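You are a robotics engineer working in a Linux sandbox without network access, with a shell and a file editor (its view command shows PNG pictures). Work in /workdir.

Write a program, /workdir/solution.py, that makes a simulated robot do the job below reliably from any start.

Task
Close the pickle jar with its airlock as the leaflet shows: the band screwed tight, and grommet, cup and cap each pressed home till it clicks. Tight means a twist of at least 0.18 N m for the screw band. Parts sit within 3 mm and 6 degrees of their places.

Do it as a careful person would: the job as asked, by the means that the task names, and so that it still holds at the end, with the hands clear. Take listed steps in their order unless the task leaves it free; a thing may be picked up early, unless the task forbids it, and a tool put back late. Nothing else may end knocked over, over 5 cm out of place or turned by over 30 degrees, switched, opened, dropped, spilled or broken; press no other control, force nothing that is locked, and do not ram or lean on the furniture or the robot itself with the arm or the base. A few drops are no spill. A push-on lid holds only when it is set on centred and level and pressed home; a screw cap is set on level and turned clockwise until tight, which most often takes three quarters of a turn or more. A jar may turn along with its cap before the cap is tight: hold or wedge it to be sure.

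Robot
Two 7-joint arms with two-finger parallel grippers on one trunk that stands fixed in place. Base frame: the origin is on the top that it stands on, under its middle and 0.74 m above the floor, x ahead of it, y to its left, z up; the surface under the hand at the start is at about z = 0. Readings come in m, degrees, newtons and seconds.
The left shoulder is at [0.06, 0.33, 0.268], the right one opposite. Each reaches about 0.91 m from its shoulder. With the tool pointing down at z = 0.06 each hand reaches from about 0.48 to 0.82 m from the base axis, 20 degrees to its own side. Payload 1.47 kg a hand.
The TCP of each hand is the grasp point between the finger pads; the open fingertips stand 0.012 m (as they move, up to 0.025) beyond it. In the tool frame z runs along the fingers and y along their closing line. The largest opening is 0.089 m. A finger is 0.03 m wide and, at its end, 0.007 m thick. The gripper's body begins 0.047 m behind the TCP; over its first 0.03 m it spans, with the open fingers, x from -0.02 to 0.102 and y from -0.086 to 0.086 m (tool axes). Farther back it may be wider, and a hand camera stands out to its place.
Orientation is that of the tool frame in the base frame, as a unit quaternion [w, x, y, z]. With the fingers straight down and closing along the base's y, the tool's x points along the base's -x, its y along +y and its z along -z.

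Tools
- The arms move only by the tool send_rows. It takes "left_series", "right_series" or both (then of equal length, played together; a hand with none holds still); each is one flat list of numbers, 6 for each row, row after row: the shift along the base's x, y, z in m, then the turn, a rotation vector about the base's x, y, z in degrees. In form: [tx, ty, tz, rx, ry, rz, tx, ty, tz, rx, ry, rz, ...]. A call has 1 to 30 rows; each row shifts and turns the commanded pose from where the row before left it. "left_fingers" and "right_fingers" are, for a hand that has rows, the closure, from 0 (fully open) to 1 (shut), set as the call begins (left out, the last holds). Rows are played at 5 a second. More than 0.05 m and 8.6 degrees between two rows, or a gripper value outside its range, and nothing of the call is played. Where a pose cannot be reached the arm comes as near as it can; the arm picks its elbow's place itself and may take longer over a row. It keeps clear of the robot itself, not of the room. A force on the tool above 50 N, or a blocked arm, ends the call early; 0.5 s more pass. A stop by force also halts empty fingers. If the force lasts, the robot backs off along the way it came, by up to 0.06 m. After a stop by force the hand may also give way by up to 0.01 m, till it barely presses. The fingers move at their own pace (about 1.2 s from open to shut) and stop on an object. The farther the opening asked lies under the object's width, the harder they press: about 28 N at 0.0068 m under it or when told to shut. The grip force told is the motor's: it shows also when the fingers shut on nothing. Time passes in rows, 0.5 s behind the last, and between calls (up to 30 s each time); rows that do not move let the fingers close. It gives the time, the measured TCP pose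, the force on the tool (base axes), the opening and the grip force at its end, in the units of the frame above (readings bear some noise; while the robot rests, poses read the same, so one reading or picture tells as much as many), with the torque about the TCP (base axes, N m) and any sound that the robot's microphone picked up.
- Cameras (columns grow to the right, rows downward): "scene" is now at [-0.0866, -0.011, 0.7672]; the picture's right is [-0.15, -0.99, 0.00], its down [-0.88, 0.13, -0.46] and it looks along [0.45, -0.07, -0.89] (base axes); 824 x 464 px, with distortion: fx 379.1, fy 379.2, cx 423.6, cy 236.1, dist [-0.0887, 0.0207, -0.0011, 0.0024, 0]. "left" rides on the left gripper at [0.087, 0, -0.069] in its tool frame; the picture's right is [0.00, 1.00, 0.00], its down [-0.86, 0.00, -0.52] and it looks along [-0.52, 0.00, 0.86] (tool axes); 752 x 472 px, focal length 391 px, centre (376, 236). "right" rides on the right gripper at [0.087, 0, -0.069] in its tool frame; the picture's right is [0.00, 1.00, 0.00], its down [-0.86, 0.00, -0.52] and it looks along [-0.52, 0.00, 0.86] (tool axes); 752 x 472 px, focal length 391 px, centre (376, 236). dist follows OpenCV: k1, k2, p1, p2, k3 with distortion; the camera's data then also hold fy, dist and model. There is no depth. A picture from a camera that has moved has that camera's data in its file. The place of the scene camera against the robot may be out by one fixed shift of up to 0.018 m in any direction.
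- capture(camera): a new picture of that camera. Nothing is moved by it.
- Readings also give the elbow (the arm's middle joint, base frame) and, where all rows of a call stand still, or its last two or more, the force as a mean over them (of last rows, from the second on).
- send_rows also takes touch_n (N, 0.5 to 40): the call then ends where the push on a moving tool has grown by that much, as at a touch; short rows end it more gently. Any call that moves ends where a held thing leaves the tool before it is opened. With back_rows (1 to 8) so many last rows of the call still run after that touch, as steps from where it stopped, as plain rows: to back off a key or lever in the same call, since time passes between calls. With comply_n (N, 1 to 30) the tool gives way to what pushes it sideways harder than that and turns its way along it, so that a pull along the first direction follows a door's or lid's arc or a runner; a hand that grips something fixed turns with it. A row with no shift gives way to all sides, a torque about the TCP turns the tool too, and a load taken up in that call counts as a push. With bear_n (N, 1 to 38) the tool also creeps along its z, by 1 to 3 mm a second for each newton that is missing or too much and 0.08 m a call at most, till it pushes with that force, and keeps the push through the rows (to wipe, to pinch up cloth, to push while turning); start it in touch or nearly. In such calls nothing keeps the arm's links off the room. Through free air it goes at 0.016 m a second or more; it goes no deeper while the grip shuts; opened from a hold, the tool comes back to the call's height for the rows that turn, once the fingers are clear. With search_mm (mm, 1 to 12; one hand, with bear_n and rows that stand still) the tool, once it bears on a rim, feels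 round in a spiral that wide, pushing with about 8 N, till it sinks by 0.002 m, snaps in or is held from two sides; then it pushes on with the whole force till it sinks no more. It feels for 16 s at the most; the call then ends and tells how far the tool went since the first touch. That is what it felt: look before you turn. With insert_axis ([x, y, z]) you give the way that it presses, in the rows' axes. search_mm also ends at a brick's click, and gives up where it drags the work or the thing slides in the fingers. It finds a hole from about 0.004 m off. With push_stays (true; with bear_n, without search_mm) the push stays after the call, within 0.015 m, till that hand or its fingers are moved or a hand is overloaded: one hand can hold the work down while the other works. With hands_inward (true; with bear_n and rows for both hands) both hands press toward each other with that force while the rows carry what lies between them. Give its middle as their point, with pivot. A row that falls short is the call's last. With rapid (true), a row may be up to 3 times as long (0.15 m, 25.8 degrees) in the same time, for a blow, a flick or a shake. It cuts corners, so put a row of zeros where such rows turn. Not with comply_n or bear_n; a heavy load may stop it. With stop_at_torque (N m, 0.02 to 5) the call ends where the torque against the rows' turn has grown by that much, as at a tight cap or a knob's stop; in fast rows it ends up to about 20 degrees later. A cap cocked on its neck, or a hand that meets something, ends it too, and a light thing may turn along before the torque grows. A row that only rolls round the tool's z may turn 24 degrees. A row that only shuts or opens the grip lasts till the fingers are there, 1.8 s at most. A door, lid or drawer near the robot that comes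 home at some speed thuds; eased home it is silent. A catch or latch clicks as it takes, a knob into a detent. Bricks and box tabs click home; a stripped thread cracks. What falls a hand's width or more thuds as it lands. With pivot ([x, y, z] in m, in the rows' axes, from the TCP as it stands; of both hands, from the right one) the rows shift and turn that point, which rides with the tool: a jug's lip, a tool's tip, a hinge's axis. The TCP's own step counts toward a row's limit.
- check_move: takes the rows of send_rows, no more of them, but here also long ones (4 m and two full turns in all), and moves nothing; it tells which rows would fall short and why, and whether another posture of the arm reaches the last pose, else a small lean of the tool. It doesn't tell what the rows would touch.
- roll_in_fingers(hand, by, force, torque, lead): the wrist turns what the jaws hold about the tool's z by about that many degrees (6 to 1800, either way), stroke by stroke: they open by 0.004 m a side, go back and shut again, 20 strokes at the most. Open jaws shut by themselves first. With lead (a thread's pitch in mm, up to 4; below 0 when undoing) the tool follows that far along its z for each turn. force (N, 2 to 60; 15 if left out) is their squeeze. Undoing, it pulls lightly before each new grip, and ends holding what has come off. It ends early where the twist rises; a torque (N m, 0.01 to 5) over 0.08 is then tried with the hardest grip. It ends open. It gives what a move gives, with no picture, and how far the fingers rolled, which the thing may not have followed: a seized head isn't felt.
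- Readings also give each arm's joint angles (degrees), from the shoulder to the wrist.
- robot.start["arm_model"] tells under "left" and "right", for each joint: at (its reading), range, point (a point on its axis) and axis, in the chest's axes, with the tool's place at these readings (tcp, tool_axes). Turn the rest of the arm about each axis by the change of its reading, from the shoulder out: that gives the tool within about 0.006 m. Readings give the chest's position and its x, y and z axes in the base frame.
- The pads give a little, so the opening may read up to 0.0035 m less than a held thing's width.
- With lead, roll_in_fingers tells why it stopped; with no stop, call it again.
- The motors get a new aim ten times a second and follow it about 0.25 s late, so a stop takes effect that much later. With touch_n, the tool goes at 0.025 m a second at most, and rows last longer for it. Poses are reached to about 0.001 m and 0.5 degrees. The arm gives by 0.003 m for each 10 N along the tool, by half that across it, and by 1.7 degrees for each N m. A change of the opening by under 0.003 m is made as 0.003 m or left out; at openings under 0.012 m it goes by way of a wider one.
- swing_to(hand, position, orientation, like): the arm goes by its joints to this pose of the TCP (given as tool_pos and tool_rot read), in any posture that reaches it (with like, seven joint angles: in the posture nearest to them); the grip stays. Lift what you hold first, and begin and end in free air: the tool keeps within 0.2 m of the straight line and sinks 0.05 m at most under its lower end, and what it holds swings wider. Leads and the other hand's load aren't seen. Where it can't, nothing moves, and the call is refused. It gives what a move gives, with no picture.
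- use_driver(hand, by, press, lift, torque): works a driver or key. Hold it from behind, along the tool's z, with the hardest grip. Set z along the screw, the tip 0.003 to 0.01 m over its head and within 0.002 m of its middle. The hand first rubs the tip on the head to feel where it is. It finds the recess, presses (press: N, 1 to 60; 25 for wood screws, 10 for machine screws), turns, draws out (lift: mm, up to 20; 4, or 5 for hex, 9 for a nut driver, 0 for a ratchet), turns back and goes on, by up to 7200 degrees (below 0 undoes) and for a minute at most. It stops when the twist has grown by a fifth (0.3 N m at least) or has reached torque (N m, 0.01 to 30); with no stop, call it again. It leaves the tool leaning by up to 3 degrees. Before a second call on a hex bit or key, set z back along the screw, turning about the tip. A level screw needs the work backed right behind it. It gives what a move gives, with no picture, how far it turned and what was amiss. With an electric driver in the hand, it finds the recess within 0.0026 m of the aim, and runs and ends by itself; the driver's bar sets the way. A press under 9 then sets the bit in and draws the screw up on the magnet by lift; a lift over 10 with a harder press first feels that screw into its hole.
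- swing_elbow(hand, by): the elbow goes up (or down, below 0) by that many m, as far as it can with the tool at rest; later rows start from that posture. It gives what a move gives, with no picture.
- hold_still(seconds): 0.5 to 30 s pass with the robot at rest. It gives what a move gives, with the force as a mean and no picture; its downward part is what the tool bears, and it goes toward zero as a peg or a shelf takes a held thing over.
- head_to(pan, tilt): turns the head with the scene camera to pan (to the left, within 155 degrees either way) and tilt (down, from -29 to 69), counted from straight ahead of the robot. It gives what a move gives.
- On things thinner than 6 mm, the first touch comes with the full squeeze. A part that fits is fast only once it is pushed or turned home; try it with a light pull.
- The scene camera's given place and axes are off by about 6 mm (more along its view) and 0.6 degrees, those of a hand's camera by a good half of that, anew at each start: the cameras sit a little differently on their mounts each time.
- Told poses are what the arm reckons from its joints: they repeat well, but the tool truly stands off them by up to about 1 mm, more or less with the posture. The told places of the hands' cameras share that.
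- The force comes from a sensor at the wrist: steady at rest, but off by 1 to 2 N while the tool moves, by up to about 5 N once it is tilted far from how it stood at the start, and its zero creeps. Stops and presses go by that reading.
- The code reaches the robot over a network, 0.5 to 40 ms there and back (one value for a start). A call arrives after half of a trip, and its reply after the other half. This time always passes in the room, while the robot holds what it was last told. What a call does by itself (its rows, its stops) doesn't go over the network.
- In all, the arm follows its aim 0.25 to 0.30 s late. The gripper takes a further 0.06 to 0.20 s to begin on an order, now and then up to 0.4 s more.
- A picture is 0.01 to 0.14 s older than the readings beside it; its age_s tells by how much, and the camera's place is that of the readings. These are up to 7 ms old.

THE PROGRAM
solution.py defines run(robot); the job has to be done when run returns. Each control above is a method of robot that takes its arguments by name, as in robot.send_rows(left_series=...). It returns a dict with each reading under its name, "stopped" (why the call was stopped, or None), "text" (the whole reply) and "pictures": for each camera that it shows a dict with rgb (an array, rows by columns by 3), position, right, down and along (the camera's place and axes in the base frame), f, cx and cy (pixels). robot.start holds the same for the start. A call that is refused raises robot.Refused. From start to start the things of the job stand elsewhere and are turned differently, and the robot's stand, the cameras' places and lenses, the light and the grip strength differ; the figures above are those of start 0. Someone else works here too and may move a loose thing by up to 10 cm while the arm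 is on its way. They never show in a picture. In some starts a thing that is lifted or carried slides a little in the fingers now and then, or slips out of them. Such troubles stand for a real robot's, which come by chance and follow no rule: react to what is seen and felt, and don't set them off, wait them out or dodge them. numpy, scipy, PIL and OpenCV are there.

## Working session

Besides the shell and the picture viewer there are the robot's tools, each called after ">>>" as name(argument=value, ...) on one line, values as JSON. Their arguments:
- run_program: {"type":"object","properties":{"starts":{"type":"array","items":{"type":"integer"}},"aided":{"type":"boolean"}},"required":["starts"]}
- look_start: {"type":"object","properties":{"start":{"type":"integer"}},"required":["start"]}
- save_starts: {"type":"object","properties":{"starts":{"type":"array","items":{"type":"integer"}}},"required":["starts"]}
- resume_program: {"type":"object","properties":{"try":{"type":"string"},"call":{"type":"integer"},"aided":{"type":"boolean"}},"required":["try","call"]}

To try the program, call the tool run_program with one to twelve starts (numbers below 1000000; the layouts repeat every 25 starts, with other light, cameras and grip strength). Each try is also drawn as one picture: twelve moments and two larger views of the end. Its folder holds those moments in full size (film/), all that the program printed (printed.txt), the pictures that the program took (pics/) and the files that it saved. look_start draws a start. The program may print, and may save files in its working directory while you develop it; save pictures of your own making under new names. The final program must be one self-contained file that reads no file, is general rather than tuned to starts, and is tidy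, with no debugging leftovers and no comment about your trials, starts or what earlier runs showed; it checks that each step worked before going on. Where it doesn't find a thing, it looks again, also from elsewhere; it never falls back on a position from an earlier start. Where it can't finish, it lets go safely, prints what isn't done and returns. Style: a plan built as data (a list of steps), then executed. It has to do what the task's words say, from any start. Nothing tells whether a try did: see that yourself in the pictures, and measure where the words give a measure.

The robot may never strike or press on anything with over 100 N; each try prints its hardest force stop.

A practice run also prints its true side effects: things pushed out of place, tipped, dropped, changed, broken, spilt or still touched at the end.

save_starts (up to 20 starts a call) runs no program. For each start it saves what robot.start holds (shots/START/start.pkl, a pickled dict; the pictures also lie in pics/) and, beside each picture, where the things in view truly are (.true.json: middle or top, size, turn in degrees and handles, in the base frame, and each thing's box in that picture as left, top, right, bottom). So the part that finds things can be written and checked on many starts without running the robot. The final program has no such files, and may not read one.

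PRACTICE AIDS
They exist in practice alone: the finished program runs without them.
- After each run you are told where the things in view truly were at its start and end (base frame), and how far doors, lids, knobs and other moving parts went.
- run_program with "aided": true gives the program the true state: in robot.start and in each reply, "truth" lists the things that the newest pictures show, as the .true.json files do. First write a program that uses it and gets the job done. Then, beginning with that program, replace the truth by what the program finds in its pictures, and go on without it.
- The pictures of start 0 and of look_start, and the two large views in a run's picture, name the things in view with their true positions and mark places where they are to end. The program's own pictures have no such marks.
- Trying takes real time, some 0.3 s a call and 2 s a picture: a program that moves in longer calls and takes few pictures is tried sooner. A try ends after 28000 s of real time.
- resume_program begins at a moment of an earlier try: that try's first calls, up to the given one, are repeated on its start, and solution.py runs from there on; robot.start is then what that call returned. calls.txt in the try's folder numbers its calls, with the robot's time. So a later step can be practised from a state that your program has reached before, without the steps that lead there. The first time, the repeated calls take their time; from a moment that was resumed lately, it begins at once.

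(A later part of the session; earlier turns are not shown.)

>>> run_program(starts=[5,6,7,8,9,10,11,12,13,14,15,16], aided=true)

```text
start 5: the program ran to its end; ended at 952 s after 561 calls; force stops 0; side effects: none; picture: runs/035_start5/film.png
truly, at the start (base frame, m): pickle jar middle [0.178, -0.2, 0.07], turned 22.0 degrees; pickle guard middle [0.187, -0.085, 0.021], turned 47.0 degrees; rubber seal middle [0.197, 0.015, 0.014], turned -88.0 degrees; airlock lid middle [0.194, 0.095, 0.019], turned -88.0 degrees; floating bell middle [0.182, -0.49, 0.026], turned -90.0 degrees; screw band middle [0.192, 0.177, 0.019], turned -88.0 degrees; rubber grommet middle [0.208, -0.358, 0.019], turned -17.0 degrees; airlock cup middle [0.261, -0.313, 0.019], turned -85.0 degrees; vented cap middle [0.239, -0.593, 0.012], turned 170.0 degrees; airlock leaflet middle [0.505, -0.16, 0.133], turned -92.0 degrees; lid board middle [0.195, 0.055, 0.005], turned -88.0 degrees; airlock board middle [0.182, -0.455, 0.012], turned -90.0 degrees
truly, at the end (base frame, m): pickle jar middle [0.178, -0.2, 0.07], turned 22.0 degrees; airlock lid middle [0.179, -0.201, 0.148], turned -90.0 degrees; floating bell middle [0.18, -0.199, 0.194], turned -4.0 degrees; screw band middle [0.178, -0.2, 0.139], turned -73.0 degrees; rubber grommet middle [0.179, -0.201, 0.158], turned 42.0 degrees; airlock cup middle [0.179, -0.201, 0.18], turned 7.0 degrees; vented cap middle [0.179, -0.201, 0.211], turned -65.0 degrees
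[198] The band is tight at 0.37 N m.
[390] Setback while trying to set the cap on: the cap has slipped out of the fingers
[464] Setback while trying to set the cap on: the right arm was stopped on its way: stopped (right hand): the held thing left the tool; the commanded pose i
[560] The jar is closed with its airlock.

start 6: the program ran to its end; ended at 734 s after 429 calls; force stops 0; side effects: none; picture: runs/035_start6/film.png
truly, at the start (base frame, m): pickle jar middle [0.286, -0.143, 0.07], turned 177.0 degrees; pickle guard middle [0.243, -0.04, 0.021], turned -108.0 degrees; rubber seal middle [0.246, 0.064, 0.014], turned -88.0 degrees; airlock lid middle [0.243, 0.144, 0.019], turned -88.0 degrees; floating bell middle [0.214, -0.22, 0.01], turned -7.0 degrees; screw band middle [0.241, 0.226, 0.019], turned -88.0 degrees; rubber grommet middle [0.345, -0.287, 0.009], turned -25.0 degrees; airlock cup middle [0.23, -0.309, 0.029], turned 138.0 degrees; airlock leaflet middle [0.533, -0.165, 0.133], turned -90.0 degrees; lid board middle [0.244, 0.104, 0.005], turned -88.0 degrees; airlock board middle [0.24, -0.401, 0.012], turned -89.0 degrees
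truly, at the end (base frame, m): pickle jar middle [0.287, -0.144, 0.07], turned 176.0 degrees; airlock lid middle [0.287, -0.143, 0.148], turned -120.0 degrees; floating bell middle [0.288, -0.142, 0.194], turned 109.0 degrees; screw band middle [0.287, -0.144, 0.139], turned 38.0 degrees; rubber grommet middle [0.287, -0.143, 0.158], turned 4.0 degrees; airlock cup middle [0.287, -0.143, 0.18], turned 56.0 degrees; vented cap middle [0.287, -0.143, 0.211], turned 155.0 degrees
[186] The band is tight at 0.46 N m.
[429] The jar is closed with its airlock.

start 7: the program ran to its end; ended at 667 s after 421 calls; force stops 0; side effects: none; picture: runs/035_start7/film.png
truly, at the start (base frame, m): pickle jar middle [0.205, -0.142, 0.07], turned -92.0 degrees; pickle guard middle [0.214, -0.015, 0.021], turned 0.0 degrees; rubber seal middle [0.198, 0.068, 0.014], turned -98.0 degrees; airlock lid middle [0.21, 0.147, 0.019], turned -98.0 degrees; floating bell middle [0.182, -0.44, 0.026], turned -90.0 degrees; screw band middle [0.221, 0.228, 0.019], turned -98.0 degrees; rubber grommet middle [0.266, -0.404, 0.009], turned 166.0 degrees; airlock cup middle [0.255, -0.345, 0.019], turned -78.0 degrees; vented cap middle [0.222, -0.561, 0.013], turned -61.0 degrees; airlock leaflet middle [0.49, -0.051, 0.133], turned -95.0 degrees; lid board middle [0.204, 0.107, 0.005], turned -98.0 degrees
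truly, at the end (base frame, m): pickle jar middle [0.205, -0.142, 0.07], turned -93.0 degrees; rubber seal middle [0.205, -0.142, 0.139], turned -116.0 degrees; airlock lid middle [0.205, -0.142, 0.148], turned -132.0 degrees; screw band middle [0.205, -0.142, 0.139], turned 59.0 degrees; airlock cup middle [0.205, -0.142, 0.18], turned 42.0 degrees; vented cap middle [0.205, -0.142, 0.211], turned 37.0 degrees
[210] The band is tight at 0.46 N m.
[420] The jar is closed with its airlock.

start 8: the program ran to its end; ended at 654 s after 388 calls; force stops 0; side effects: none; picture: runs/035_start8/film.png
truly, at the start (base frame, m): pickle jar middle [0.294, -0.151, 0.07], turned -89.0 degrees; pickle guard middle [0.28, -0.044, 0.021], turned -101.0 degrees; rubber seal middle [0.267, 0.068, 0.014], turned -91.0 degrees; airlock lid middle [0.268, 0.148, 0.019], turned -91.0 degrees; screw band middle [0.269, 0.23, 0.019], turned -91.0 degrees; rubber grommet middle [0.308, -0.258, 0.009], turned 127.0 degrees; airlock cup middle [0.296, -0.364, 0.019], turned -78.0 degrees; vented cap middle [0.307, -0.462, 0.007], turned 29.0 degrees; airlock leaflet middle [0.545, -0.149, 0.133], turned -77.0 degrees; airlock board middle [0.232, -0.405, 0.012], turned -90.0 degrees; lid board middle [0.267, 0.108, 0.005], turned -91.0 degrees
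truly, at the end (base frame, m): pickle jar middle [0.294, -0.151, 0.07], turned -89.0 degrees; rubber seal middle [0.294, -0.151, 0.139], turned -113.0 degrees; airlock lid middle [0.294, -0.151, 0.148], turned -124.0 degrees; screw band middle [0.294, -0.151, 0.139], turned 39.0 degrees; airlock cup middle [0.294, -0.151, 0.18], turned -14.0 degrees; vented cap middle [0.294, -0.151, 0.211], turned 105.0 degrees
[67] Setback while trying to set the seal on: the fingers missed the seal
[197] The band is tight at 0.34 N m.
[388] The jar is closed with its airlock.

start 9: the program ran to its end; ended at 655 s after 405 calls; force stops 0; side effects: none; picture: runs/035_start9/film.png
truly, at the start (base frame, m): pickle jar middle [0.233, -0.171, 0.07], turned -90.0 degrees; pickle guard middle [0.253, -0.021, 0.021], turned 57.0 degrees; rubber seal middle [0.254, 0.076, 0.014], turned -84.0 degrees; airlock lid middle [0.245, 0.156, 0.019], turned -84.0 degrees; floating bell middle [0.228, -0.438, 0.026], turned -90.0 degrees; screw band middle [0.236, 0.237, 0.019], turned -84.0 degrees; rubber grommet middle [0.34, -0.276, 0.009], turned 19.0 degrees; airlock cup middle [0.297, -0.329, 0.022], turned -5.0 degrees; vented cap middle [0.224, -0.547, 0.017], turned -23.0 degrees; airlock leaflet middle [0.521, -0.178, 0.133], turned -99.0 degrees; airlock board middle [0.228, -0.403, 0.012], turned -90.0 degrees; lid board middle [0.249, 0.116, 0.005], turned -84.0 degrees
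truly, at the end (base frame, m): pickle jar middle [0.234, -0.17, 0.07], turned -90.0 degrees; airlock lid middle [0.234, -0.17, 0.148], turned -114.0 degrees; screw band middle [0.234, -0.17, 0.139], turned 60.0 degrees; rubber grommet middle [0.234, -0.17, 0.158], turned 68.0 degrees; airlock cup middle [0.234, -0.17, 0.18], turned -15.0 degrees; vented cap middle [0.234, -0.17, 0.211], turned 67.0 degrees
[188] The band is tight at 0.45 N m.
[404] The jar is closed with its airlock.

start 10: the program ran to its end; ended at 747 s after 464 calls; force stops 0; side effects: none; picture: runs/035_start10/film.png
truly, at the start (base frame, m): pickle jar middle [0.287, -0.199, 0.07], turned 97.0 degrees; pickle guard middle [0.182, -0.022, 0.021], turned -162.0 degrees; rubber seal middle [0.207, 0.047, 0.014], turned -82.0 degrees; airlock lid middle [0.196, 0.126, 0.019], turned -82.0 degrees; floating bell middle [0.182, -0.49, 0.026], turned -90.0 degrees; screw band middle [0.185, 0.207, 0.019], turned -82.0 degrees; rubber grommet middle [0.212, -0.338, 0.019], turned -45.0 degrees; airlock cup middle [0.286, -0.434, 0.019], turned 49.0 degrees; vented cap middle [0.264, -0.545, 0.007], turned -16.0 degrees; airlock leaflet middle [0.491, -0.28, 0.133], turned -91.0 degrees; lid board middle [0.202, 0.086, 0.005], turned -82.0 degrees; airlock board middle [0.182, -0.455, 0.012], turned -90.0 degrees
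truly, at the end (base frame, m): pickle jar middle [0.286, -0.199, 0.07], turned 95.0 degrees; airlock lid middle [0.286, -0.199, 0.148], turned -124.0 degrees; screw band middle [0.286, -0.199, 0.139], turned 37.0 degrees; airlock cup middle [0.286, -0.199, 0.18], turned -48.0 degrees; vented cap middle [0.286, -0.199, 0.211], turned 66.0 degrees
[189] The band is tight at 0.50 N m.
[209] Setback while trying to set the grommet on: the fingers missed the grommet
[270] Setback while trying to press the grommet home: the grommet is not seen on its seat
[462] The jar is closed with its airlock.

start 11: the program ran to its end; ended at 1078 s after 555 calls; force stops 0; side effects: none; picture: runs/035_start11/film.png
truly, at the start (base frame, m): pickle jar middle [0.232, -0.162, 0.07], turned -171.0 degrees; pickle guard middle [0.186, -0.044, 0.019], turned 23.0 degrees; rubber seal middle [0.28, -0.016, 0.011], turned -54.0 degrees; airlock lid middle [0.232, 0.145, 0.019], turned -90.0 degrees; screw band middle [0.232, 0.227, 0.019], turned -90.0 degrees; rubber grommet middle [0.254, -0.32, 0.019], turned 164.0 degrees; airlock cup middle [0.318, -0.353, 0.019], turned 152.0 degrees; vented cap middle [0.312, -0.456, 0.007], turned 138.0 degrees; airlock leaflet middle [0.542, -0.186, 0.133], turned -99.0 degrees; lid board middle [0.232, 0.105, 0.005], turned -90.0 degrees; airlock board middle [0.232, -0.405, 0.012], turned -90.0 degrees
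truly, at the end (base frame, m): pickle jar middle [0.232, -0.162, 0.07], turned -171.0 degrees; pickle guard middle [0.233, -0.162, 0.127], turned 53.0 degrees; rubber seal middle [0.366, -0.073, 0.004], turned -82.0 degrees; airlock lid middle [0.232, 0.145, 0.019], turned -90.0 degrees; floating bell middle [0.182, -0.576, 0.016], turned 99.0 degrees; screw band middle [0.232, 0.227, 0.019], turned -90.0 degrees; rubber grommet middle [0.254, -0.32, 0.019], turned 164.0 degrees; airlock cup middle [0.318, -0.353, 0.019], turned 152.0 degrees; vented cap middle [0.312, -0.456, 0.007], turned 138.0 degrees
truly, parts that move: vacuum jar lid turns from 0 (shut) to 100 (open) degrees: 0 at the start, 0 to 0 on the way, 0 at the end
[83] Setback while trying to set the seal on: the seal has slipped out of the fingers
[164] Setback while trying to set the seal on: the seal is not to be seen
[219] Setback while trying to set the seal on: the seal is not to be seen
[329] Setback while trying to set the seal on: the seal is not to be seen
[541] Setback while trying to set the seal on: there is no view of the jar's top
[543] Setback while trying to set the seal on: there is no view of the jar's top
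[554] Not done: set the seal on; set the lid on; set the band on; screw the band tight; set the grommet on; press the grommet home; set the cup on; press th

start 12: the program ran to its end; ended at 683 s after 404 calls; force stops 0; side effects: none; picture: runs/035_start12/film.png
truly, at the start (base frame, m): pickle jar middle [0.316, -0.155, 0.07], turned -6.0 degrees; pickle guard middle [0.279, -0.047, 0.018], turned -79.0 degrees; rubber seal middle [0.187, -0.008, 0.012], turned 60.0 degrees; airlock lid middle [0.232, 0.145, 0.019], turned -90.0 degrees; screw band middle [0.232, 0.227, 0.019], turned -90.0 degrees; rubber grommet middle [0.285, -0.3, 0.009], turned -92.0 degrees; airlock cup middle [0.346, -0.314, 0.019], turned 19.0 degrees; airlock leaflet middle [0.519, -0.225, 0.133], turned -93.0 degrees; airlock board middle [0.232, -0.405, 0.012], turned -90.0 degrees; lid board middle [0.232, 0.105, 0.005], turned -90.0 degrees
truly, at the end (base frame, m): pickle jar middle [0.316, -0.155, 0.07], turned -7.0 degrees; airlock lid middle [0.317, -0.155, 0.148], turned -127.0 degrees; screw band middle [0.316, -0.155, 0.139], turned 31.0 degrees; airlock cup middle [0.317, -0.155, 0.18], turned 73.0 degrees; vented cap middle [0.317, -0.155, 0.211], turned 94.0 degrees
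[191] The band is tight at 0.48 N m.
[404] The jar is closed with its airlock.

start 13: the program ran to its end; ended at 674 s after 408 calls; force stops 0; side effects: none; picture: runs/035_start13/film.png
truly, at the start (base frame, m): pickle jar middle [0.304, -0.152, 0.07], turned -168.0 degrees; pickle guard middle [0.245, 0.017, 0.021], turned -90.0 degrees; rubber seal middle [0.245, 0.092, 0.014], turned -90.0 degrees; airlock lid middle [0.246, 0.172, 0.019], turned -90.0 degrees; screw band middle [0.246, 0.254, 0.019], turned -90.0 degrees; rubber grommet middle [0.322, -0.373, 0.009], turned -59.0 degrees; airlock cup middle [0.307, -0.317, 0.019], turned -13.0 degrees; airlock leaflet middle [0.538, -0.099, 0.133], turned -89.0 degrees; airlock board middle [0.232, -0.405, 0.012], turned -90.0 degrees; lid board middle [0.246, 0.132, 0.005], turned -90.0 degrees
truly, at the end (base frame, m): pickle jar middle [0.304, -0.152, 0.07], turned -167.0 degrees; airlock lid middle [0.305, -0.152, 0.148], turned -137.0 degrees; screw band middle [0.304, -0.152, 0.139], turned 52.0 degrees; rubber grommet middle [0.305, -0.152, 0.158], turned -14.0 degrees; airlock cup middle [0.305, -0.152, 0.18], turned 143.0 degrees; vented cap middle [0.305, -0.152, 0.211], turned 49.0 degrees
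[125] Setback while trying to set the band on: the band is no longer where it was
[196] The band is tight at 0.55 N m.
[408] The jar is closed with its airlock.

start 14: the program ran to its end; ended at 1404 s after 751 calls; force stops 0; side effects: none; picture: runs/035_start14/film.png
truly, at the start (base frame, m): pickle jar middle [0.238, -0.165, 0.07], turned 89.0 degrees; pickle guard middle [0.146, -0.04, 0.017], turned 147.0 degrees; rubber seal middle [0.194, 0.077, 0.014], turned -88.0 degrees; airlock lid middle [0.192, 0.157, 0.019], turned -88.0 degrees; screw band middle [0.189, 0.239, 0.019], turned -88.0 degrees; rubber grommet middle [0.301, -0.312, 0.01], turned -42.0 degrees; airlock cup middle [0.281, -0.341, 0.019], turned -22.0 degrees; airlock leaflet middle [0.473, -0.061, 0.133], turned -105.0 degrees; lid board middle [0.193, 0.117, 0.005], turned -88.0 degrees
truly, at the end (base frame, m): pickle jar middle [0.239, -0.165, 0.07], turned 88.0 degrees; airlock lid middle [0.239, -0.165, 0.148], turned -117.0 degrees; floating bell middle [0.182, -0.44, 0.026], turned -90.0 degrees; screw band middle [0.239, -0.165, 0.139], turned 40.0 degrees; rubber grommet middle [0.239, -0.165, 0.158], turned -83.0 degrees; airlock cup middle [0.239, -0.165, 0.182], turned -120.0 degrees; vented cap middle [0.172, -0.569, 0.015], turned -113.0 degrees; airlock leaflet middle [0.473, -0.061, 0.133], turned -105.0 degrees; airlock board middle [0.182, -0.405, 0.012], turned -90.0 degrees; lid board middle [0.193, 0.117, 0.005], turned -88.0 degrees
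[188] The band is tight at 0.37 N m.
[271] Setback while trying to set the grommet on: the grommet is not to be seen
[340] Setback while trying to set the grommet on: the grommet is not to be seen
[421] Setback while trying to set the grommet on: the grommet is not to be seen
[511] Setback while trying to set the grommet on: the grommet is not to be seen
24, in g
    if S['calls']>S['limit']: raise RuntimeError('call limit')
                              ^^^^^^^^^^^^^^^^^^^^^^^^^^^^^^^^
RuntimeError: call limit

start 15: the program ran to its end; ended at 697 s after 429 calls; force stops 0; side effects: none; picture: runs/035_start15/film.png
truly, at the start (base frame, m): pickle jar middle [0.193, 0.102, 0.07], turned -88.0 degrees; pickle guard middle [0.217, 0.213, 0.021], turned 111.0 degrees; rubber seal middle [0.182, 0.315, 0.014], turned -90.0 degrees; airlock lid middle [0.182, 0.395, 0.019], turned -90.0 degrees; floating bell middle [0.235, -0.174, 0.01], turned -93.0 degrees; rubber grommet middle [0.255, -0.092, 0.009], turned -69.0 degrees; airlock cup middle [0.27, -0.136, 0.019], turned 86.0 degrees; vented cap middle [0.251, -0.283, 0.007], turned 132.0 degrees; airlock leaflet middle [0.511, 0.095, 0.133], turned -73.0 degrees; airlock board middle [0.174, -0.142, 0.012], turned -91.0 degrees
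truly, at the end (base frame, m): pickle jar middle [0.193, 0.102, 0.07], turned -89.0 degrees; airlock lid middle [0.193, 0.102, 0.148], turned 167.0 degrees; floating bell middle [0.193, 0.1, 0.194], turned 15.0 degrees; screw band middle [0.193, 0.102, 0.139], turned -121.0 degrees; rubber grommet middle [0.193, 0.102, 0.158], turned -65.0 degrees; airlock cup middle [0.193, 0.102, 0.18], turned -67.0 degrees; vented cap middle [0.193, 0.102, 0.211], turned 123.0 degrees
[201] The band is tight at 0.49 N m.
[371] Setback while trying to set the cap on: the cap is not seen on its seat
[427] The jar is closed with its airlock.

start 16: the program ran to its end; ended at 600 s after 352 calls; force stops 0; side effects: none; picture: runs/035_start16/film.png
truly, at the start (base frame, m): pickle jar middle [0.155, -0.003, 0.07], turned 117.0 degrees; pickle guard middle [0.197, 0.132, 0.021], turned -76.0 degrees; rubber seal middle [0.221, 0.224, 0.014], turned -85.0 degrees; airlock lid middle [0.214, 0.304, 0.019], turned -85.0 degrees; floating bell middle [0.182, -0.29, 0.026], turned -90.0 degrees; screw band middle [0.207, 0.386, 0.019], turned -85.0 degrees; rubber grommet middle [0.268, -0.163, 0.009], turned -22.0 degrees; airlock cup middle [0.202, -0.131, 0.029], turned -69.0 degrees; airlock leaflet middle [0.489, -0.016, 0.133], turned -109.0 degrees; airlock board middle [0.182, -0.255, 0.012], turned -90.0 degrees
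truly, at the end (base frame, m): pickle jar middle [0.155, -0.003, 0.07], turned 117.0 degrees; airlock lid middle [0.155, -0.003, 0.148], turned -69.0 degrees; floating bell middle [0.182, -0.29, 0.026], turned -90.0 degrees; screw band middle [0.155, -0.003, 0.139], turned 26.0 degrees; rubber grommet middle [0.155, -0.003, 0.158], turned -26.0 degrees; airlock cup middle [0.322, -0.282, 0.019], turned -150.0 degrees; vented cap middle [0.182, -0.365, 0.017], turned -90.0 degrees
truly, parts that move: vacuum pump knob slides from 0 (shut) to 30 (open) mm: -0 at the start, -0 to -0 on the way, -0 at the end; vacuum jar lid turns from 0 (shut) to 100 (open) degrees: 0 at the start, 0 to 0 on the way, 0 at the end
[208] The band is tight at 0.35 N m.
[325] Setback while trying to set the cup on: there is no view of the jar's top
[327] Setback while trying to set the cup on: there is no view of the jar's top
[329] Setback while trying to set the cup on: there is no view of the jar's top
[337] Setback while trying to set the cup on: there is no view of the jar's top
[339] Setback while trying to set the cup on: there is no view of the jar's top
[352] Not done: set the cup on; press the cup home; set the bell on; set the cap on; press the cap home; look the airlock over
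```

```bash
cd /workdir && ls runs | tail -20 && wc -l src/*.py && cat dev/hooks.py
```

```text
032_start1
032_start3
032_start4
033_start0
033_start1
033_start3
033_start4
034_start102
035_start10
035_start11
035_start12
035_start13
035_start14
035_start15
035_start16
035_start5
035_start6
035_start7
035_start8
035_start9
   215 src/a_geom.py
   197 src/b1_shapes.py
   229 src/b2_sight.py
    56 src/b3_things.py
   179 src/c_space.py
    96 src/d_rig.py
   270 src/e_scene.py
   118 src/f_arms.py
   183 src/g_look.py
   190 src/h_grasp.py
   369 src/i_job.py
  2102 total
"""dev wrapper: runs src with logging"""
import sys,pickle,time,traceback,glob,os
sys.path.insert(0,'/workdir/dev')
import numpy as np,cv2
np.set_printoptions(precision=1,suppress=True,linewidth=170)
TN={'guard':'pickle guard','seal':'rubber seal','lid':'airlock lid','band':'screw band','grommet':'rubber grommet','cup':'airlock cup','bell':'floating bell','cap':'vented cap'}
def install(G):
    LOG=[];S=dict(truth={},fresh={},job=None,tag='',calls=0,limit=750,t0=time.process_time())
    norm=G['norm']
    def P(*a): 
        j=S['job'];print(f"[{S['calls']}|{j.rig.state['time_s']:.0f}]",*a,flush=True,file=OUT)
    OUT=open('log.txt','w');NOTE=[]
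    def note(*a): P(*a);NOTE.append(f"[{S['calls']}] "+' '.join(map(str,a))[:150])
    G['print']=note
    class Proxy:
        def __init__(s,r): s.r=r;s.start=r.start;s.Refused=r.Refused
        def __getattr__(s,n):
            f=getattr(s.r,n)
            def g(**k):
                try: r=f(**k)
                except s.r.Refused as e:
                    P('   refused',n,str(e)[:90]);raise
                S['calls']+=1
                if S['calls']>S['limit']: raise RuntimeError('call limit')
                if n=='capture':
                    S['fresh']={t['name']:t for t in r.get('truth') or []};S['truth'].update(S['fresh'])
                    rig=S['job'].rig;pic=dict(r['pictures'][k['camera']]);pic['png']=cv2.imencode('.jpg',pic.pop('rgb'),[1,97,cv2.IMWRITE_JPEG_SAMPLING_FACTOR,cv2.IMWRITE_JPEG_SAMPLING_FACTOR_444])[1]
                    LOG.append(dict(tag=S['tag'],call=S['calls'],hand=k['camera'],pic=pic,read={a:b for a,b in rig.state.items() if a not in('pictures','text','truth','arm_model')},truth=r.get('truth')))
                elif n=='send_rows' and (r['stopped'] or r.get('heard') or 'bear_n' in k or 'bear_down' in S['tag']):
                    h=S['job'].hand
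                    P('   rows',{a:b for a,b in k.items() if 'series' not in a and 'axis' not in a},'p',np.array(r[h+'_tool_pos'])*1000,'F',r[h+'_force'],'Mz',r[h+'_moment'][2],'w',r[h+'_width'],r.get('heard') or '',(r['stopped'] or '').split('; the comm')[0][-70:])
                elif r.get('heard') or r.get('stopped'): P('   ',n,r.get('heard'),r.get('stopped'))
                return r
            return g
    def err(name,pose,fresh=False):
        t=S['fresh' if fresh else 'truth'].get(TN.get(name,name))
        if pose is None: return 'NONE'+(f" true {np.array(t['centre'])*1000} {t['tilt']}" if t else '')
        if t is None: return f'{pose.p*1000} tilt {pose.tilt:.0f}'
        return f"err {(pose.p-t['centre'])*1000} tilt {pose.tilt:.0f}/{t['tilt']}"
    def wrap(cls,name,after=None,before=None):
        f=getattr(G[cls],name)
        def g(self,*a,**k):
            old=S['tag'];S['tag']=old+'/'+name+''.join(':'+x.name for x in a if isinstance(x,G['Part']))
            try:
                if before: before(self,*a)
                t=time.process_time();r=f(self,*a,**k)
                S['dt']=time.process_time()-t
                if after: after(self,r,*a)
                return r
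            finally: S['tag']=old
        setattr(G[cls],name,g);return f,g
    fits=[];fit0=G['fit']
    def fit(*a,**k):
        r=fit0(*a,**k);fits.append(r);del fits[:-8];return r
    G['fit']=fit
    def sup(k=-1): return f'sup {fits[k].support:.2f} n {fits[k].count}'
    i0=G['Job'].__init__
    def init(self,robot): S['job']=self;i0(self,robot)
    G['Job'].__init__=init
    def jar(sc): 
        t=S['truth'].get('pickle jar');return 'jar None' if sc.jar is None else f"jar {sc.jar.p[:2]*1000} sure {sc.jar_is_sure}"+(f" err {(sc.jar.p-t['centre'])[:2]*1000} yaw {t.get('yaw')}" if t else '')
    wrap('Eyes','survey',lambda s,r,*a:P('survey',jar(s.scene),[p.name for p in G['PARTS'] if p not in s.scene.loose and p not in s.scene.mounted],len(s.scene.boards),{h:round(m[1],2) for h,m in s.mounts.items()}))
    wrap('Eyes','locate_jar',lambda s,r:P('locate_jar',jar(s.scene)))
    wrap('Eyes','locate',lambda s,r,p:P('LOCATE',p.name,r.p*1000,err(p.name,r)))
    wrap('Eyes','measure_hold',lambda s,r:P(' hold',r,err(s.arms.load.part.name,s.arms.pose()@s.arms.load.hold,True),'in tool',s.arms.load.hold.p*1000,sup(-4),'slid %.2f'%max(f.support for f in fits[-3:])))
    def picks(s,r,part,*a):
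        if not r: return P(' NO PICKS')
        k=r[0];t=k.pose@k.grasp.tool
        P(f" picks {len(r)} {S['dt']:.0f}s {k.hand} cost {k.cost:.1f} lean {G['angle_between'](k.grasp.tool.axis,-G['UP'])*np.sign(k.grasp.tool.R[2,0]):.0f} at",k.grasp.tool.p*1000,f'w {k.grasp.width:.3f} open {k.opening:.3f} q',np.degrees(k.posture).round())
    wrap('Planner','picks',picks)
    wrap('Scene','refit',lambda s,r,part,*a:S['tag'].endswith('take:'+part.name+'/refit:'+part.name) and P(' hover',err(part.name,r,True),sup()))
    wrap('Job','see_on_jar',lambda s,r,part:P(' see',part and part.name,r is not None,err(part.name if part else 'pickle jar',fits[-1].pose,True),'off',(fits[-1].pose.p-s.scene.on_jar(s.scene.mounted.get(part,part.seat) if part else .1283).p)*1000,sup(),'tower',sup(-2)))
    wrap('Job','feel_to',lambda s,r,*a:P(' felt, left %.1f'%(r*1000)))
    def swung(s,r,hand,q,*a):
        if not r or np.abs(s.posture(hand)-q).max()>.5: P('   swing',r,'asked',np.degrees(q).round(),'got',np.degrees(s.posture(hand)).round())
    wrap('Rig','swing',swung)
    wrap('Arms','travel',lambda s,r,b:not r and P('   NO TRAVEL',np.degrees(s.posture()).round(),np.degrees(b).round()))
    wrap('Arms','glide',lambda s,r,g,*a:not r and norm(s.pose().p-g.p)>.0013 and P('   resid',(s.pose().p-g.p)*1000,np.degrees(s.posture()).round()))
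    wrap('Job','tighten',lambda s,r,*a:P(' twist %.2f'%r))
    for n in('take','set_on','lay_down','bear_down'): wrap('Job',n)
    for n in('mount','press','screw','survey','check'):
        f,g=wrap('Job',n,before=lambda s,*a,n=n:P('==',n,*[x.name for x in a[:1]],'cpu %.0f'%(time.process_time()-S['t0'])))
        for st in G['PLAN']:
            if st.action is f: st.action=g
    def run(robot,prepare=None):
        try:
            if prepare: prepare(G,S)
            G['run'](Proxy(robot))
        except Exception: traceback.print_exc(file=OUT);NOTE.append(traceback.format_exc()[-160:])
        finally:
            pickle.dump(LOG,open('log.pkl','wb'));OUT.close()
            print('\n'.join(NOTE[:4]+NOTE[4:][-3:]))
    return run
```

```bash
cd /workdir && cat src/i_job.py
```

```text
# ----------------------------------------------------------------------------------------------
# The steps of the job
# ----------------------------------------------------------------------------------------------
FIRM, FIRM_ENOUGH = 0.33, 0.26   # N m: the twist aimed at and the least accepted, both well over the 0.18 asked
PITCH, BAND_TRAVEL = 0.004, 0.0066
PUSHES = (8, 13, 18, 23, 28, 33, 37, 41, 44, 46, 47, 48)   # N
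GIVE = np.array([0.12, 0.12, 0.26]) * MM                   # a little less than the arm yields for each newton
GRACE = 1.6 * MM                                           # how much deeper than planned a part may lie in the fingers


class Job:
    def __init__(self, robot):
        self.rig, self.scene = Rig(robot), Scene()
        self.arms = Arms(self.rig, self.scene)
        self.eyes, self.planner = Eyes(self.arms), Planner(self.arms)
        self.surveyed, self.checked, self.fastened = False, False, set()
        self.snaps_before = {}   # how many clicks had been heard when each part was set on

    @property
    def hand(self):
        return self.arms.hand

    def survey(self):
        self.arms.hand = "right"
        self.arms.switch_to("left")
        self.eyes.survey()
        self.eyes.locate_jar()
        self.surveyed = True

    def mount(self, part):
        """Finds a part, picks it up, sets it on its seat and sees that it is there."""
        if self.arms.load and self.arms.load.part is not part:
            self.lay_down()
        if not self.arms.load:
            pose = self.eyes.locate(part)
            if self.scene.is_seated(part, pose):
                return self.scene.mount(part)
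            picks = self.planner.picks_for_jar(part, pose)
            if not picks:
                return self.rearrange(part, pose)
            self.take(part, picks)
        self.set_on(part)
        self.see_seated(part)

    def rearrange(self, part, pose):
        """Lays a part that can't go on the jar as it lies, or the neighbour that is in its way, on a free spot."""
        picks = self.planner.picks_for_table(part, pose)
        neighbours = [other for other, at in self.scene.loose.items() if other is not part and norm(at.p - pose.p) < 0.09]
        for other in sorted(neighbours, key=lambda other: norm(self.scene.loose[other].p - pose.p)):
            if not picks:
                part, picks = other, self.planner.picks_for_table(other, self.eyes.locate(other))
        self.take(part, picks)
        self.lay_down()

    def take(self, part, picks):
        arms, rig = self.arms, self.rig
        for pick in picks[:8]:
            arms.switch_to(pick.hand)
            self.open_to(pick.opening)
            goal = pick.pose @ pick.grasp.tool
            if arms.travel(pick.posture) and arms.can_glide(goal):
                break
        else:
            raise Setback(f"no hand can get at the {part.name}")
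        if arms.glide(goal.shifted(HOVER * way_off(goal)), touch_n=6):
            raise Setback(f"something is in the way above the {part.name}")
        pose = self.scene.refit(part, pick.pose, [self.eyes.picture()])
        if pose is None:
            raise Setback(f"the {part.name} is no longer where it was")
        self.scene.loose[part], goal, width = pose, pose @ pick.grasp.tool, pick.grasp.width
        arms.glide(goal.shifted(0.7 * HOVER * way_off(goal)))
        if self.feel_to(goal, 1.5 * MM) > 2.5 * MM:
            raise Setback(f"the fingers met something beside the {part.name}")
        rig.fingers(self.hand, width - part.pinch)
        if not arms.grips(part, width):
            rig.fingers(self.hand, pick.opening)
            raise Setback(f"the fingers missed the {part.name}")
        hold = arms.pose().inverse() @ pose
        hold = Pose(hold.p * [1, 0, 1], align(hold.R[:, 1], EY) @ hold.R)
        arms.load = Load(part, hold, width, rig.width(self.hand))
        del self.scene.loose[part]
        arms.glide(goal.shifted(HOVER * way_off(goal)), 0.008)
        self.eyes.measure_hold()
        arms.rise_to(self.top() + 0.02)

    def top(self):
        return self.scene.tower().hull()[:, 2].max() if self.scene.jar else JAR_HEIGHT

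    def open_to(self, width):
        if abs(self.rig.width(self.hand) - width) > 0.002:
            self.rig.fingers(self.hand, width)

    def feel_to(self, goal, step=MM):
        """Moves gently toward a pose till something resists; tells how much of the way is left."""
        for _ in range(4):
            left = norm(self.arms.pose().p - goal.p)
            if not self.arms.glide(goal, step, touch_n=3.5) or left - norm(self.arms.pose().p - goal.p) < 0.7 * MM:
                break
        return norm(self.arms.pose().p - goal.p)

    def come_over(self, ways):
        """Goes to the start of the first way down that the arm can take; gives its goal, or None."""
        for _, goal, q in ways[:5]:
            if self.arms.travel(q) and self.arms.space().line(self.arms.posture(), goal, NO_BALLS):
                return goal
        return None

    def see_on_jar(self, part):
        """Measures a part that should be on the jar, or the jar's neck, from where the hand is."""
        scene = self.scene
        height = scene.mounted.get(part, part.seat) if part else None
        others = [Body(p.shape, scene.on_jar(h)) for p, h in scene.mounted.items() if p is not part and not p.clear]
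        body = Body(part.shape, scene.on_jar(height)) if part else scene.neck()
        screens = others + [scene.neck()] * (part in (GUARD, SEAL))
        pictures = self.eyes.peer_at(body, screens)
        if not pictures:
            raise Setback("there is no view of the jar's top")
        before = scene.jar
        if not scene.fit_tower(pictures, 0.2 * MM):
            scene.jar_is_sure = False
        body = Body(body.shape, body.pose.shifted(scene.jar.p - before.p))
        seen = fit(body, pictures, leeway((3, 3, 1.5), (2, 2, .01) if part else UPRIGHT), screens, 4 * MM, 0.2 * MM)
        good = seen.support > 0.4 and (part is None or scene.is_seated(part, seen.pose))
        return seen.pose if good else None

    def set_on(self, part):
        """Brings the part in the hand onto its seat and lets it go."""
        arms, rig, scene, load = self.arms, self.rig, self.scene, self.arms.load
        if not scene.jar_is_sure:
            self.eyes.locate_jar()
        fall = self.planner.fall(part, load.hold.inverse(), load.width, GRACE)
        goal = fall is not None and self.come_over(self.planner.placings(self.hand, part, load.hold.inverse(), load.width, fall))
        if not goal:
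            self.lay_down()
            raise Setback(f"the {part.name} can't go on the jar as it is held")
        base = self.see_on_jar(part.onto)
        if base is None:
            if scene.jar_is_sure and part.onto and part.onto not in self.fastened:
                scene.unmount(part.onto)
            raise Setback(f"the seat of the {part.name} is not where it was")
        rim = part.seat + part.sinks - part.shape.height / 2
        seat = (base.p + base.axis * (rim - base.p[2])) * [1, 1, 0] + part.seat * UP

        def tool_at(height):
            held = goal @ load.hold
            return Pose(seat + height * UP, align(held.axis, UP) @ held.R) @ load.hold.inverse()

        def height():
            return (arms.pose() @ load.hold).p[2] - seat[2]

        arms.glide(tool_at(part.sinks + 0.016))
        self.eyes.measure_hold()
        fall = self.planner.fall(part, load.hold.inverse(), load.width, GRACE)
        if fall is None:
            raise Setback(f"the {part.name} has slid in the fingers")
        arms.glide(tool_at(part.sinks + 0.005), 0.004)
        self.snaps_before[part], blocked = rig.snaps, fall + max((part.sinks - fall) / 2, 1.5 * MM)
        self.feel_to(tool_at(fall - 2.5 * MM * (fall < 6 * MM)))
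        if height() > blocked:
            rig.stay(self.hand, 5, bear_n=8, search_mm=3, insert_axis=[0, 0, -1])
            arms.check_load()
            if height() > blocked:
                raise Setback(f"the {part.name} does not go down on its seat")
            arms.glide(arms.pose().shifted(max(fall - height(), 0.5 * MM) * UP), 2 * MM)
        self.let_go(scene.on_jar(part.seat))

    def let_go(self, pose):
        load = self.arms.load
        self.rig.fingers(self.hand, load.width + LET_GO)
        self.arms.load, self.scene.loose[load.part] = None, pose
        self.withdraw()

    def withdraw(self):
        """Takes the hand up from where it has worked."""
        self.arms.rise_to(max([self.top()] + [Body(part.shape, pose).hull()[:, 2].max()
                                              for part, pose in self.scene.loose.items()]) + 0.02, way_off(self.arms.pose()))

    def has_clicked(self, part):
        return self.rig.snaps > self.snaps_before.setdefault(part, self.rig.snaps)

    def see_seated(self, part):
        self.scene.mount(part)
        if self.see_on_jar(part) is None and not self.has_clicked(part):
            self.scene.unmount(part)
            raise Setback(f"the {part.name} is not seen on its seat")

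    def lay_down(self):
        """Lays the part in the hand on a free spot of the table."""
        load = self.arms.load
        goal = self.come_over(self.planner.layings(self.hand, load.part, load.hold.inverse(), load.width))
        if goal is None:
            raise Setback(f"there is no place to lay the {load.part.name}")
        self.feel_to(goal, 2 * MM)
        self.let_go(self.arms.pose() @ load.hold)

    def reach_over(self, part, opening, ways_for):
        """Brings the better placed hand over a part on the jar and measures it; gives the way's goal and the part's pose."""
        if self.arms.load:
            self.lay_down()
        if not self.scene.jar_is_sure:
            self.eyes.locate_jar()
        options = {hand: ways_for(hand) for hand in HANDS}
        for hand in sorted(HANDS, key=lambda h: options[h][0][0] + 0.7 * (h != self.hand) if options[h] else np.inf):
            if options[hand]:
                self.arms.switch_to(hand)
                self.open_to(opening)
                goal = self.come_over(options[hand])
                if goal:
                    pose = self.see_on_jar(part)
                    if pose is None:
                        if self.scene.jar_is_sure:
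                            self.scene.unmount(part)
                        raise Setback(f"the {part.name} is not seen on its seat")
                    return goal, pose
        raise Setback(f"no hand can get over the {part.name}")

    def press(self, part, opening):
        """Presses on a part's top with the fingertips till it clicks."""
        if not self.has_clicked(part):
            tool = Pose((part.shape.height / 2 + fingertip(opening)) * UP, TOOL_DOWN)
            goal, pose = self.reach_over(part, opening, lambda hand: self.planner.ways_onto(
                hand, self.scene.on_jar(part.seat), tool, 0.025, hand_balls(opening)))
            goal = Pose(pose.to_world(tool.p * UP), goal.R)
            self.arms.glide(goal.shifted(0.012 * UP))
            if not MM < self.feel_to(goal.shifted(-0.005 * UP)) < 0.009:
                raise Setback(f"the fingertips did not meet the {part.name} where they should")
            self.bear_down(part)
            self.arms.glide(goal.shifted(0.025 * UP), 0.005)
        if not self.has_clicked(part):
            raise Setback(f"the {part.name} did not click")
        self.fastened.add(part)
        self.scene.mounted[part] = part.seat - MM

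    def bear_down(self, part):
        """Pushes harder by degrees, giving way sideways so that the push stays straight, till a click is heard."""
        unloaded, shifts = self.rig.force(self.hand) * [1, 1, 0], []
        for push in PUSHES:
            shifts.append(GIVE * (self.rig.force(self.hand) - unloaded - push * UP))
            if self.rig.rows(self.hand, [*shifts[-1], 0, 0, 0] + [0] * 12):
                return
            if self.has_clicked(part):
                break
        self.rig.rows(self.hand, [*(-np.sum(shifts, 0) / 5), 0, 0, 0] * 5)

    def screw(self, part):
        """Turns the band clockwise in strokes till the wrist feels it tight."""
        rig, arms = self.rig, self.arms
        width = 2 * part.shape.radius
        opening, tool = width + 0.014, Pose((fingertip(width) + 2.5 * MM - part.shape.height / 2) * UP, TOOL_DOWN)
        goal, pose = self.reach_over(part, opening, lambda hand: self.planner.strokes(hand, part, tool, opening))
        goal = Pose(pose.p + tool.p, goal.R)
        arms.glide(goal.shifted(0.025 * UP))
        if self.feel_to(goal) > 2.5 * MM:
            raise Setback("the fingers met something beside the band")
        sweep = self.planner.sweep(self.hand, arms.posture(), opening)
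        if sweep < 45:
            raise Setback("there is no room to turn the band")
        turned, snug, twist, lead = 0, False, 0, 0
        while twist < FIRM_ENOUGH and turned < 1100:
            arms.glide(goal.shifted(-lead * UP))
            slack = rig.moment(self.hand)[2]
            rig.fingers(self.hand, width - part.pinch)
            if not arms.grips(part, width):
                rig.fingers(self.hand, opening)
                raise Setback("the fingers missed the band")
            if snug:
                twist, snug = self.tighten(slack), False
            else:
                row = [0, 0, -PITCH * sweep / 30 / 360, 0, 0, -sweep / 30]
                snug = bool(rig.rows(self.hand, row * 30, stop_at_torque=0.12))
            turned += max(np.degrees(-to_rotvec(arms.pose().R @ goal.R.T)[2]), 10)
            lead = min(PITCH * turned / 360, pose.p[2] - part.seat + BAND_TRAVEL)
            self.scene.mounted[part] = pose.p[2] - lead
            rig.fingers(self.hand, opening)
        self.withdraw()
        self.scene.mounted[part] = part.seat - BAND_TRAVEL
        if self.see_on_jar(part) is None:
            self.scene.unmount(part)
            raise Setback("the band has not gone down its thread")
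        if twist < FIRM_ENOUGH:
            raise Setback("the band does not come tight")
        print(f"The band is tight at {twist:.2f} N m.")
        self.fastened.add(part)

    def tighten(self, slack):
        """Turns on in small steps, at last bearing down in case the jar turns along; gives the twist that then stands."""
        twist = 0
        for step in range(12):
            self.rig.rows(self.hand, [0, 0, 0, 0, 0, -0.7] * 2 + [0] * 6, **({"bear_n": 8} if step >= 7 else {}))
            twist = self.rig.moment(self.hand)[2] - slack
            if twist >= FIRM:
                break
        return twist

    def check(self):
        """Looks the whole airlock over from two sides."""
        self.scene.jar_is_sure = False
        self.eyes.locate_jar()
        self.checked = True

    def recover(self):
        try:
            self.withdraw()
        except (Setback, self.rig.robot.Refused) as trouble:
            print(f"While backing off: {trouble}")

    def finish(self):
        """Lets go of what is held, and takes the hands clear."""
        for action in (self.lay_down,) * bool(self.arms.load) + (self.withdraw, self.arms.park):
            try:
                action()
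            except (Setback, self.rig.robot.Refused) as trouble:
                print(f"While finishing: {trouble}")


# ----------------------------------------------------------------------------------------------
# The plan
# ----------------------------------------------------------------------------------------------
@dataclass(eq=False)
class Step:
    words: str
    action: object
    arguments: tuple
    is_done: object
    tries: int = 6


def mounting(part):
    return Step(f"set the {part.name} on", Job.mount, (part,), lambda job: part in job.scene.mounted, 8)


def fastening(words, action, part, *more):
    return Step(words, action, (part, *more), lambda job: part in job.fastened)


PLAN = [
    Step("find the jar and the parts", Job.survey, (), lambda job: job.surveyed, 2),
    mounting(GUARD),
    mounting(SEAL),
    mounting(LID),
    mounting(BAND),
    fastening("screw the band tight", Job.screw, BAND),
    mounting(GROMMET),
    fastening("press the grommet home", Job.press, GROMMET, 0.0),
    mounting(CUP),
    fastening("press the cup home", Job.press, CUP, 0.022),
    mounting(BELL),
    mounting(CAP),
    fastening("press the cap home", Job.press, CAP, 0.012),
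    Step("look the airlock over", Job.check, (), lambda job: job.checked, 2),
]


def run(robot):
    job, tried = Job(robot), []
    while True:
        left = [step for step in PLAN if not step.is_done(job)]
        if not left or tried.count(left[0]) == left[0].tries:
            break
        tried.append(left[0])
        try:
            left[0].action(job, *left[0].arguments)
        except (Setback, robot.Refused) as trouble:
            print(f"Setback while trying to {left[0].words}: {trouble}")
            job.recover()
    job.finish()
    print("Not done: " + "; ".join(step.words for step in left) if left else "The jar is closed with its airlock.")
```

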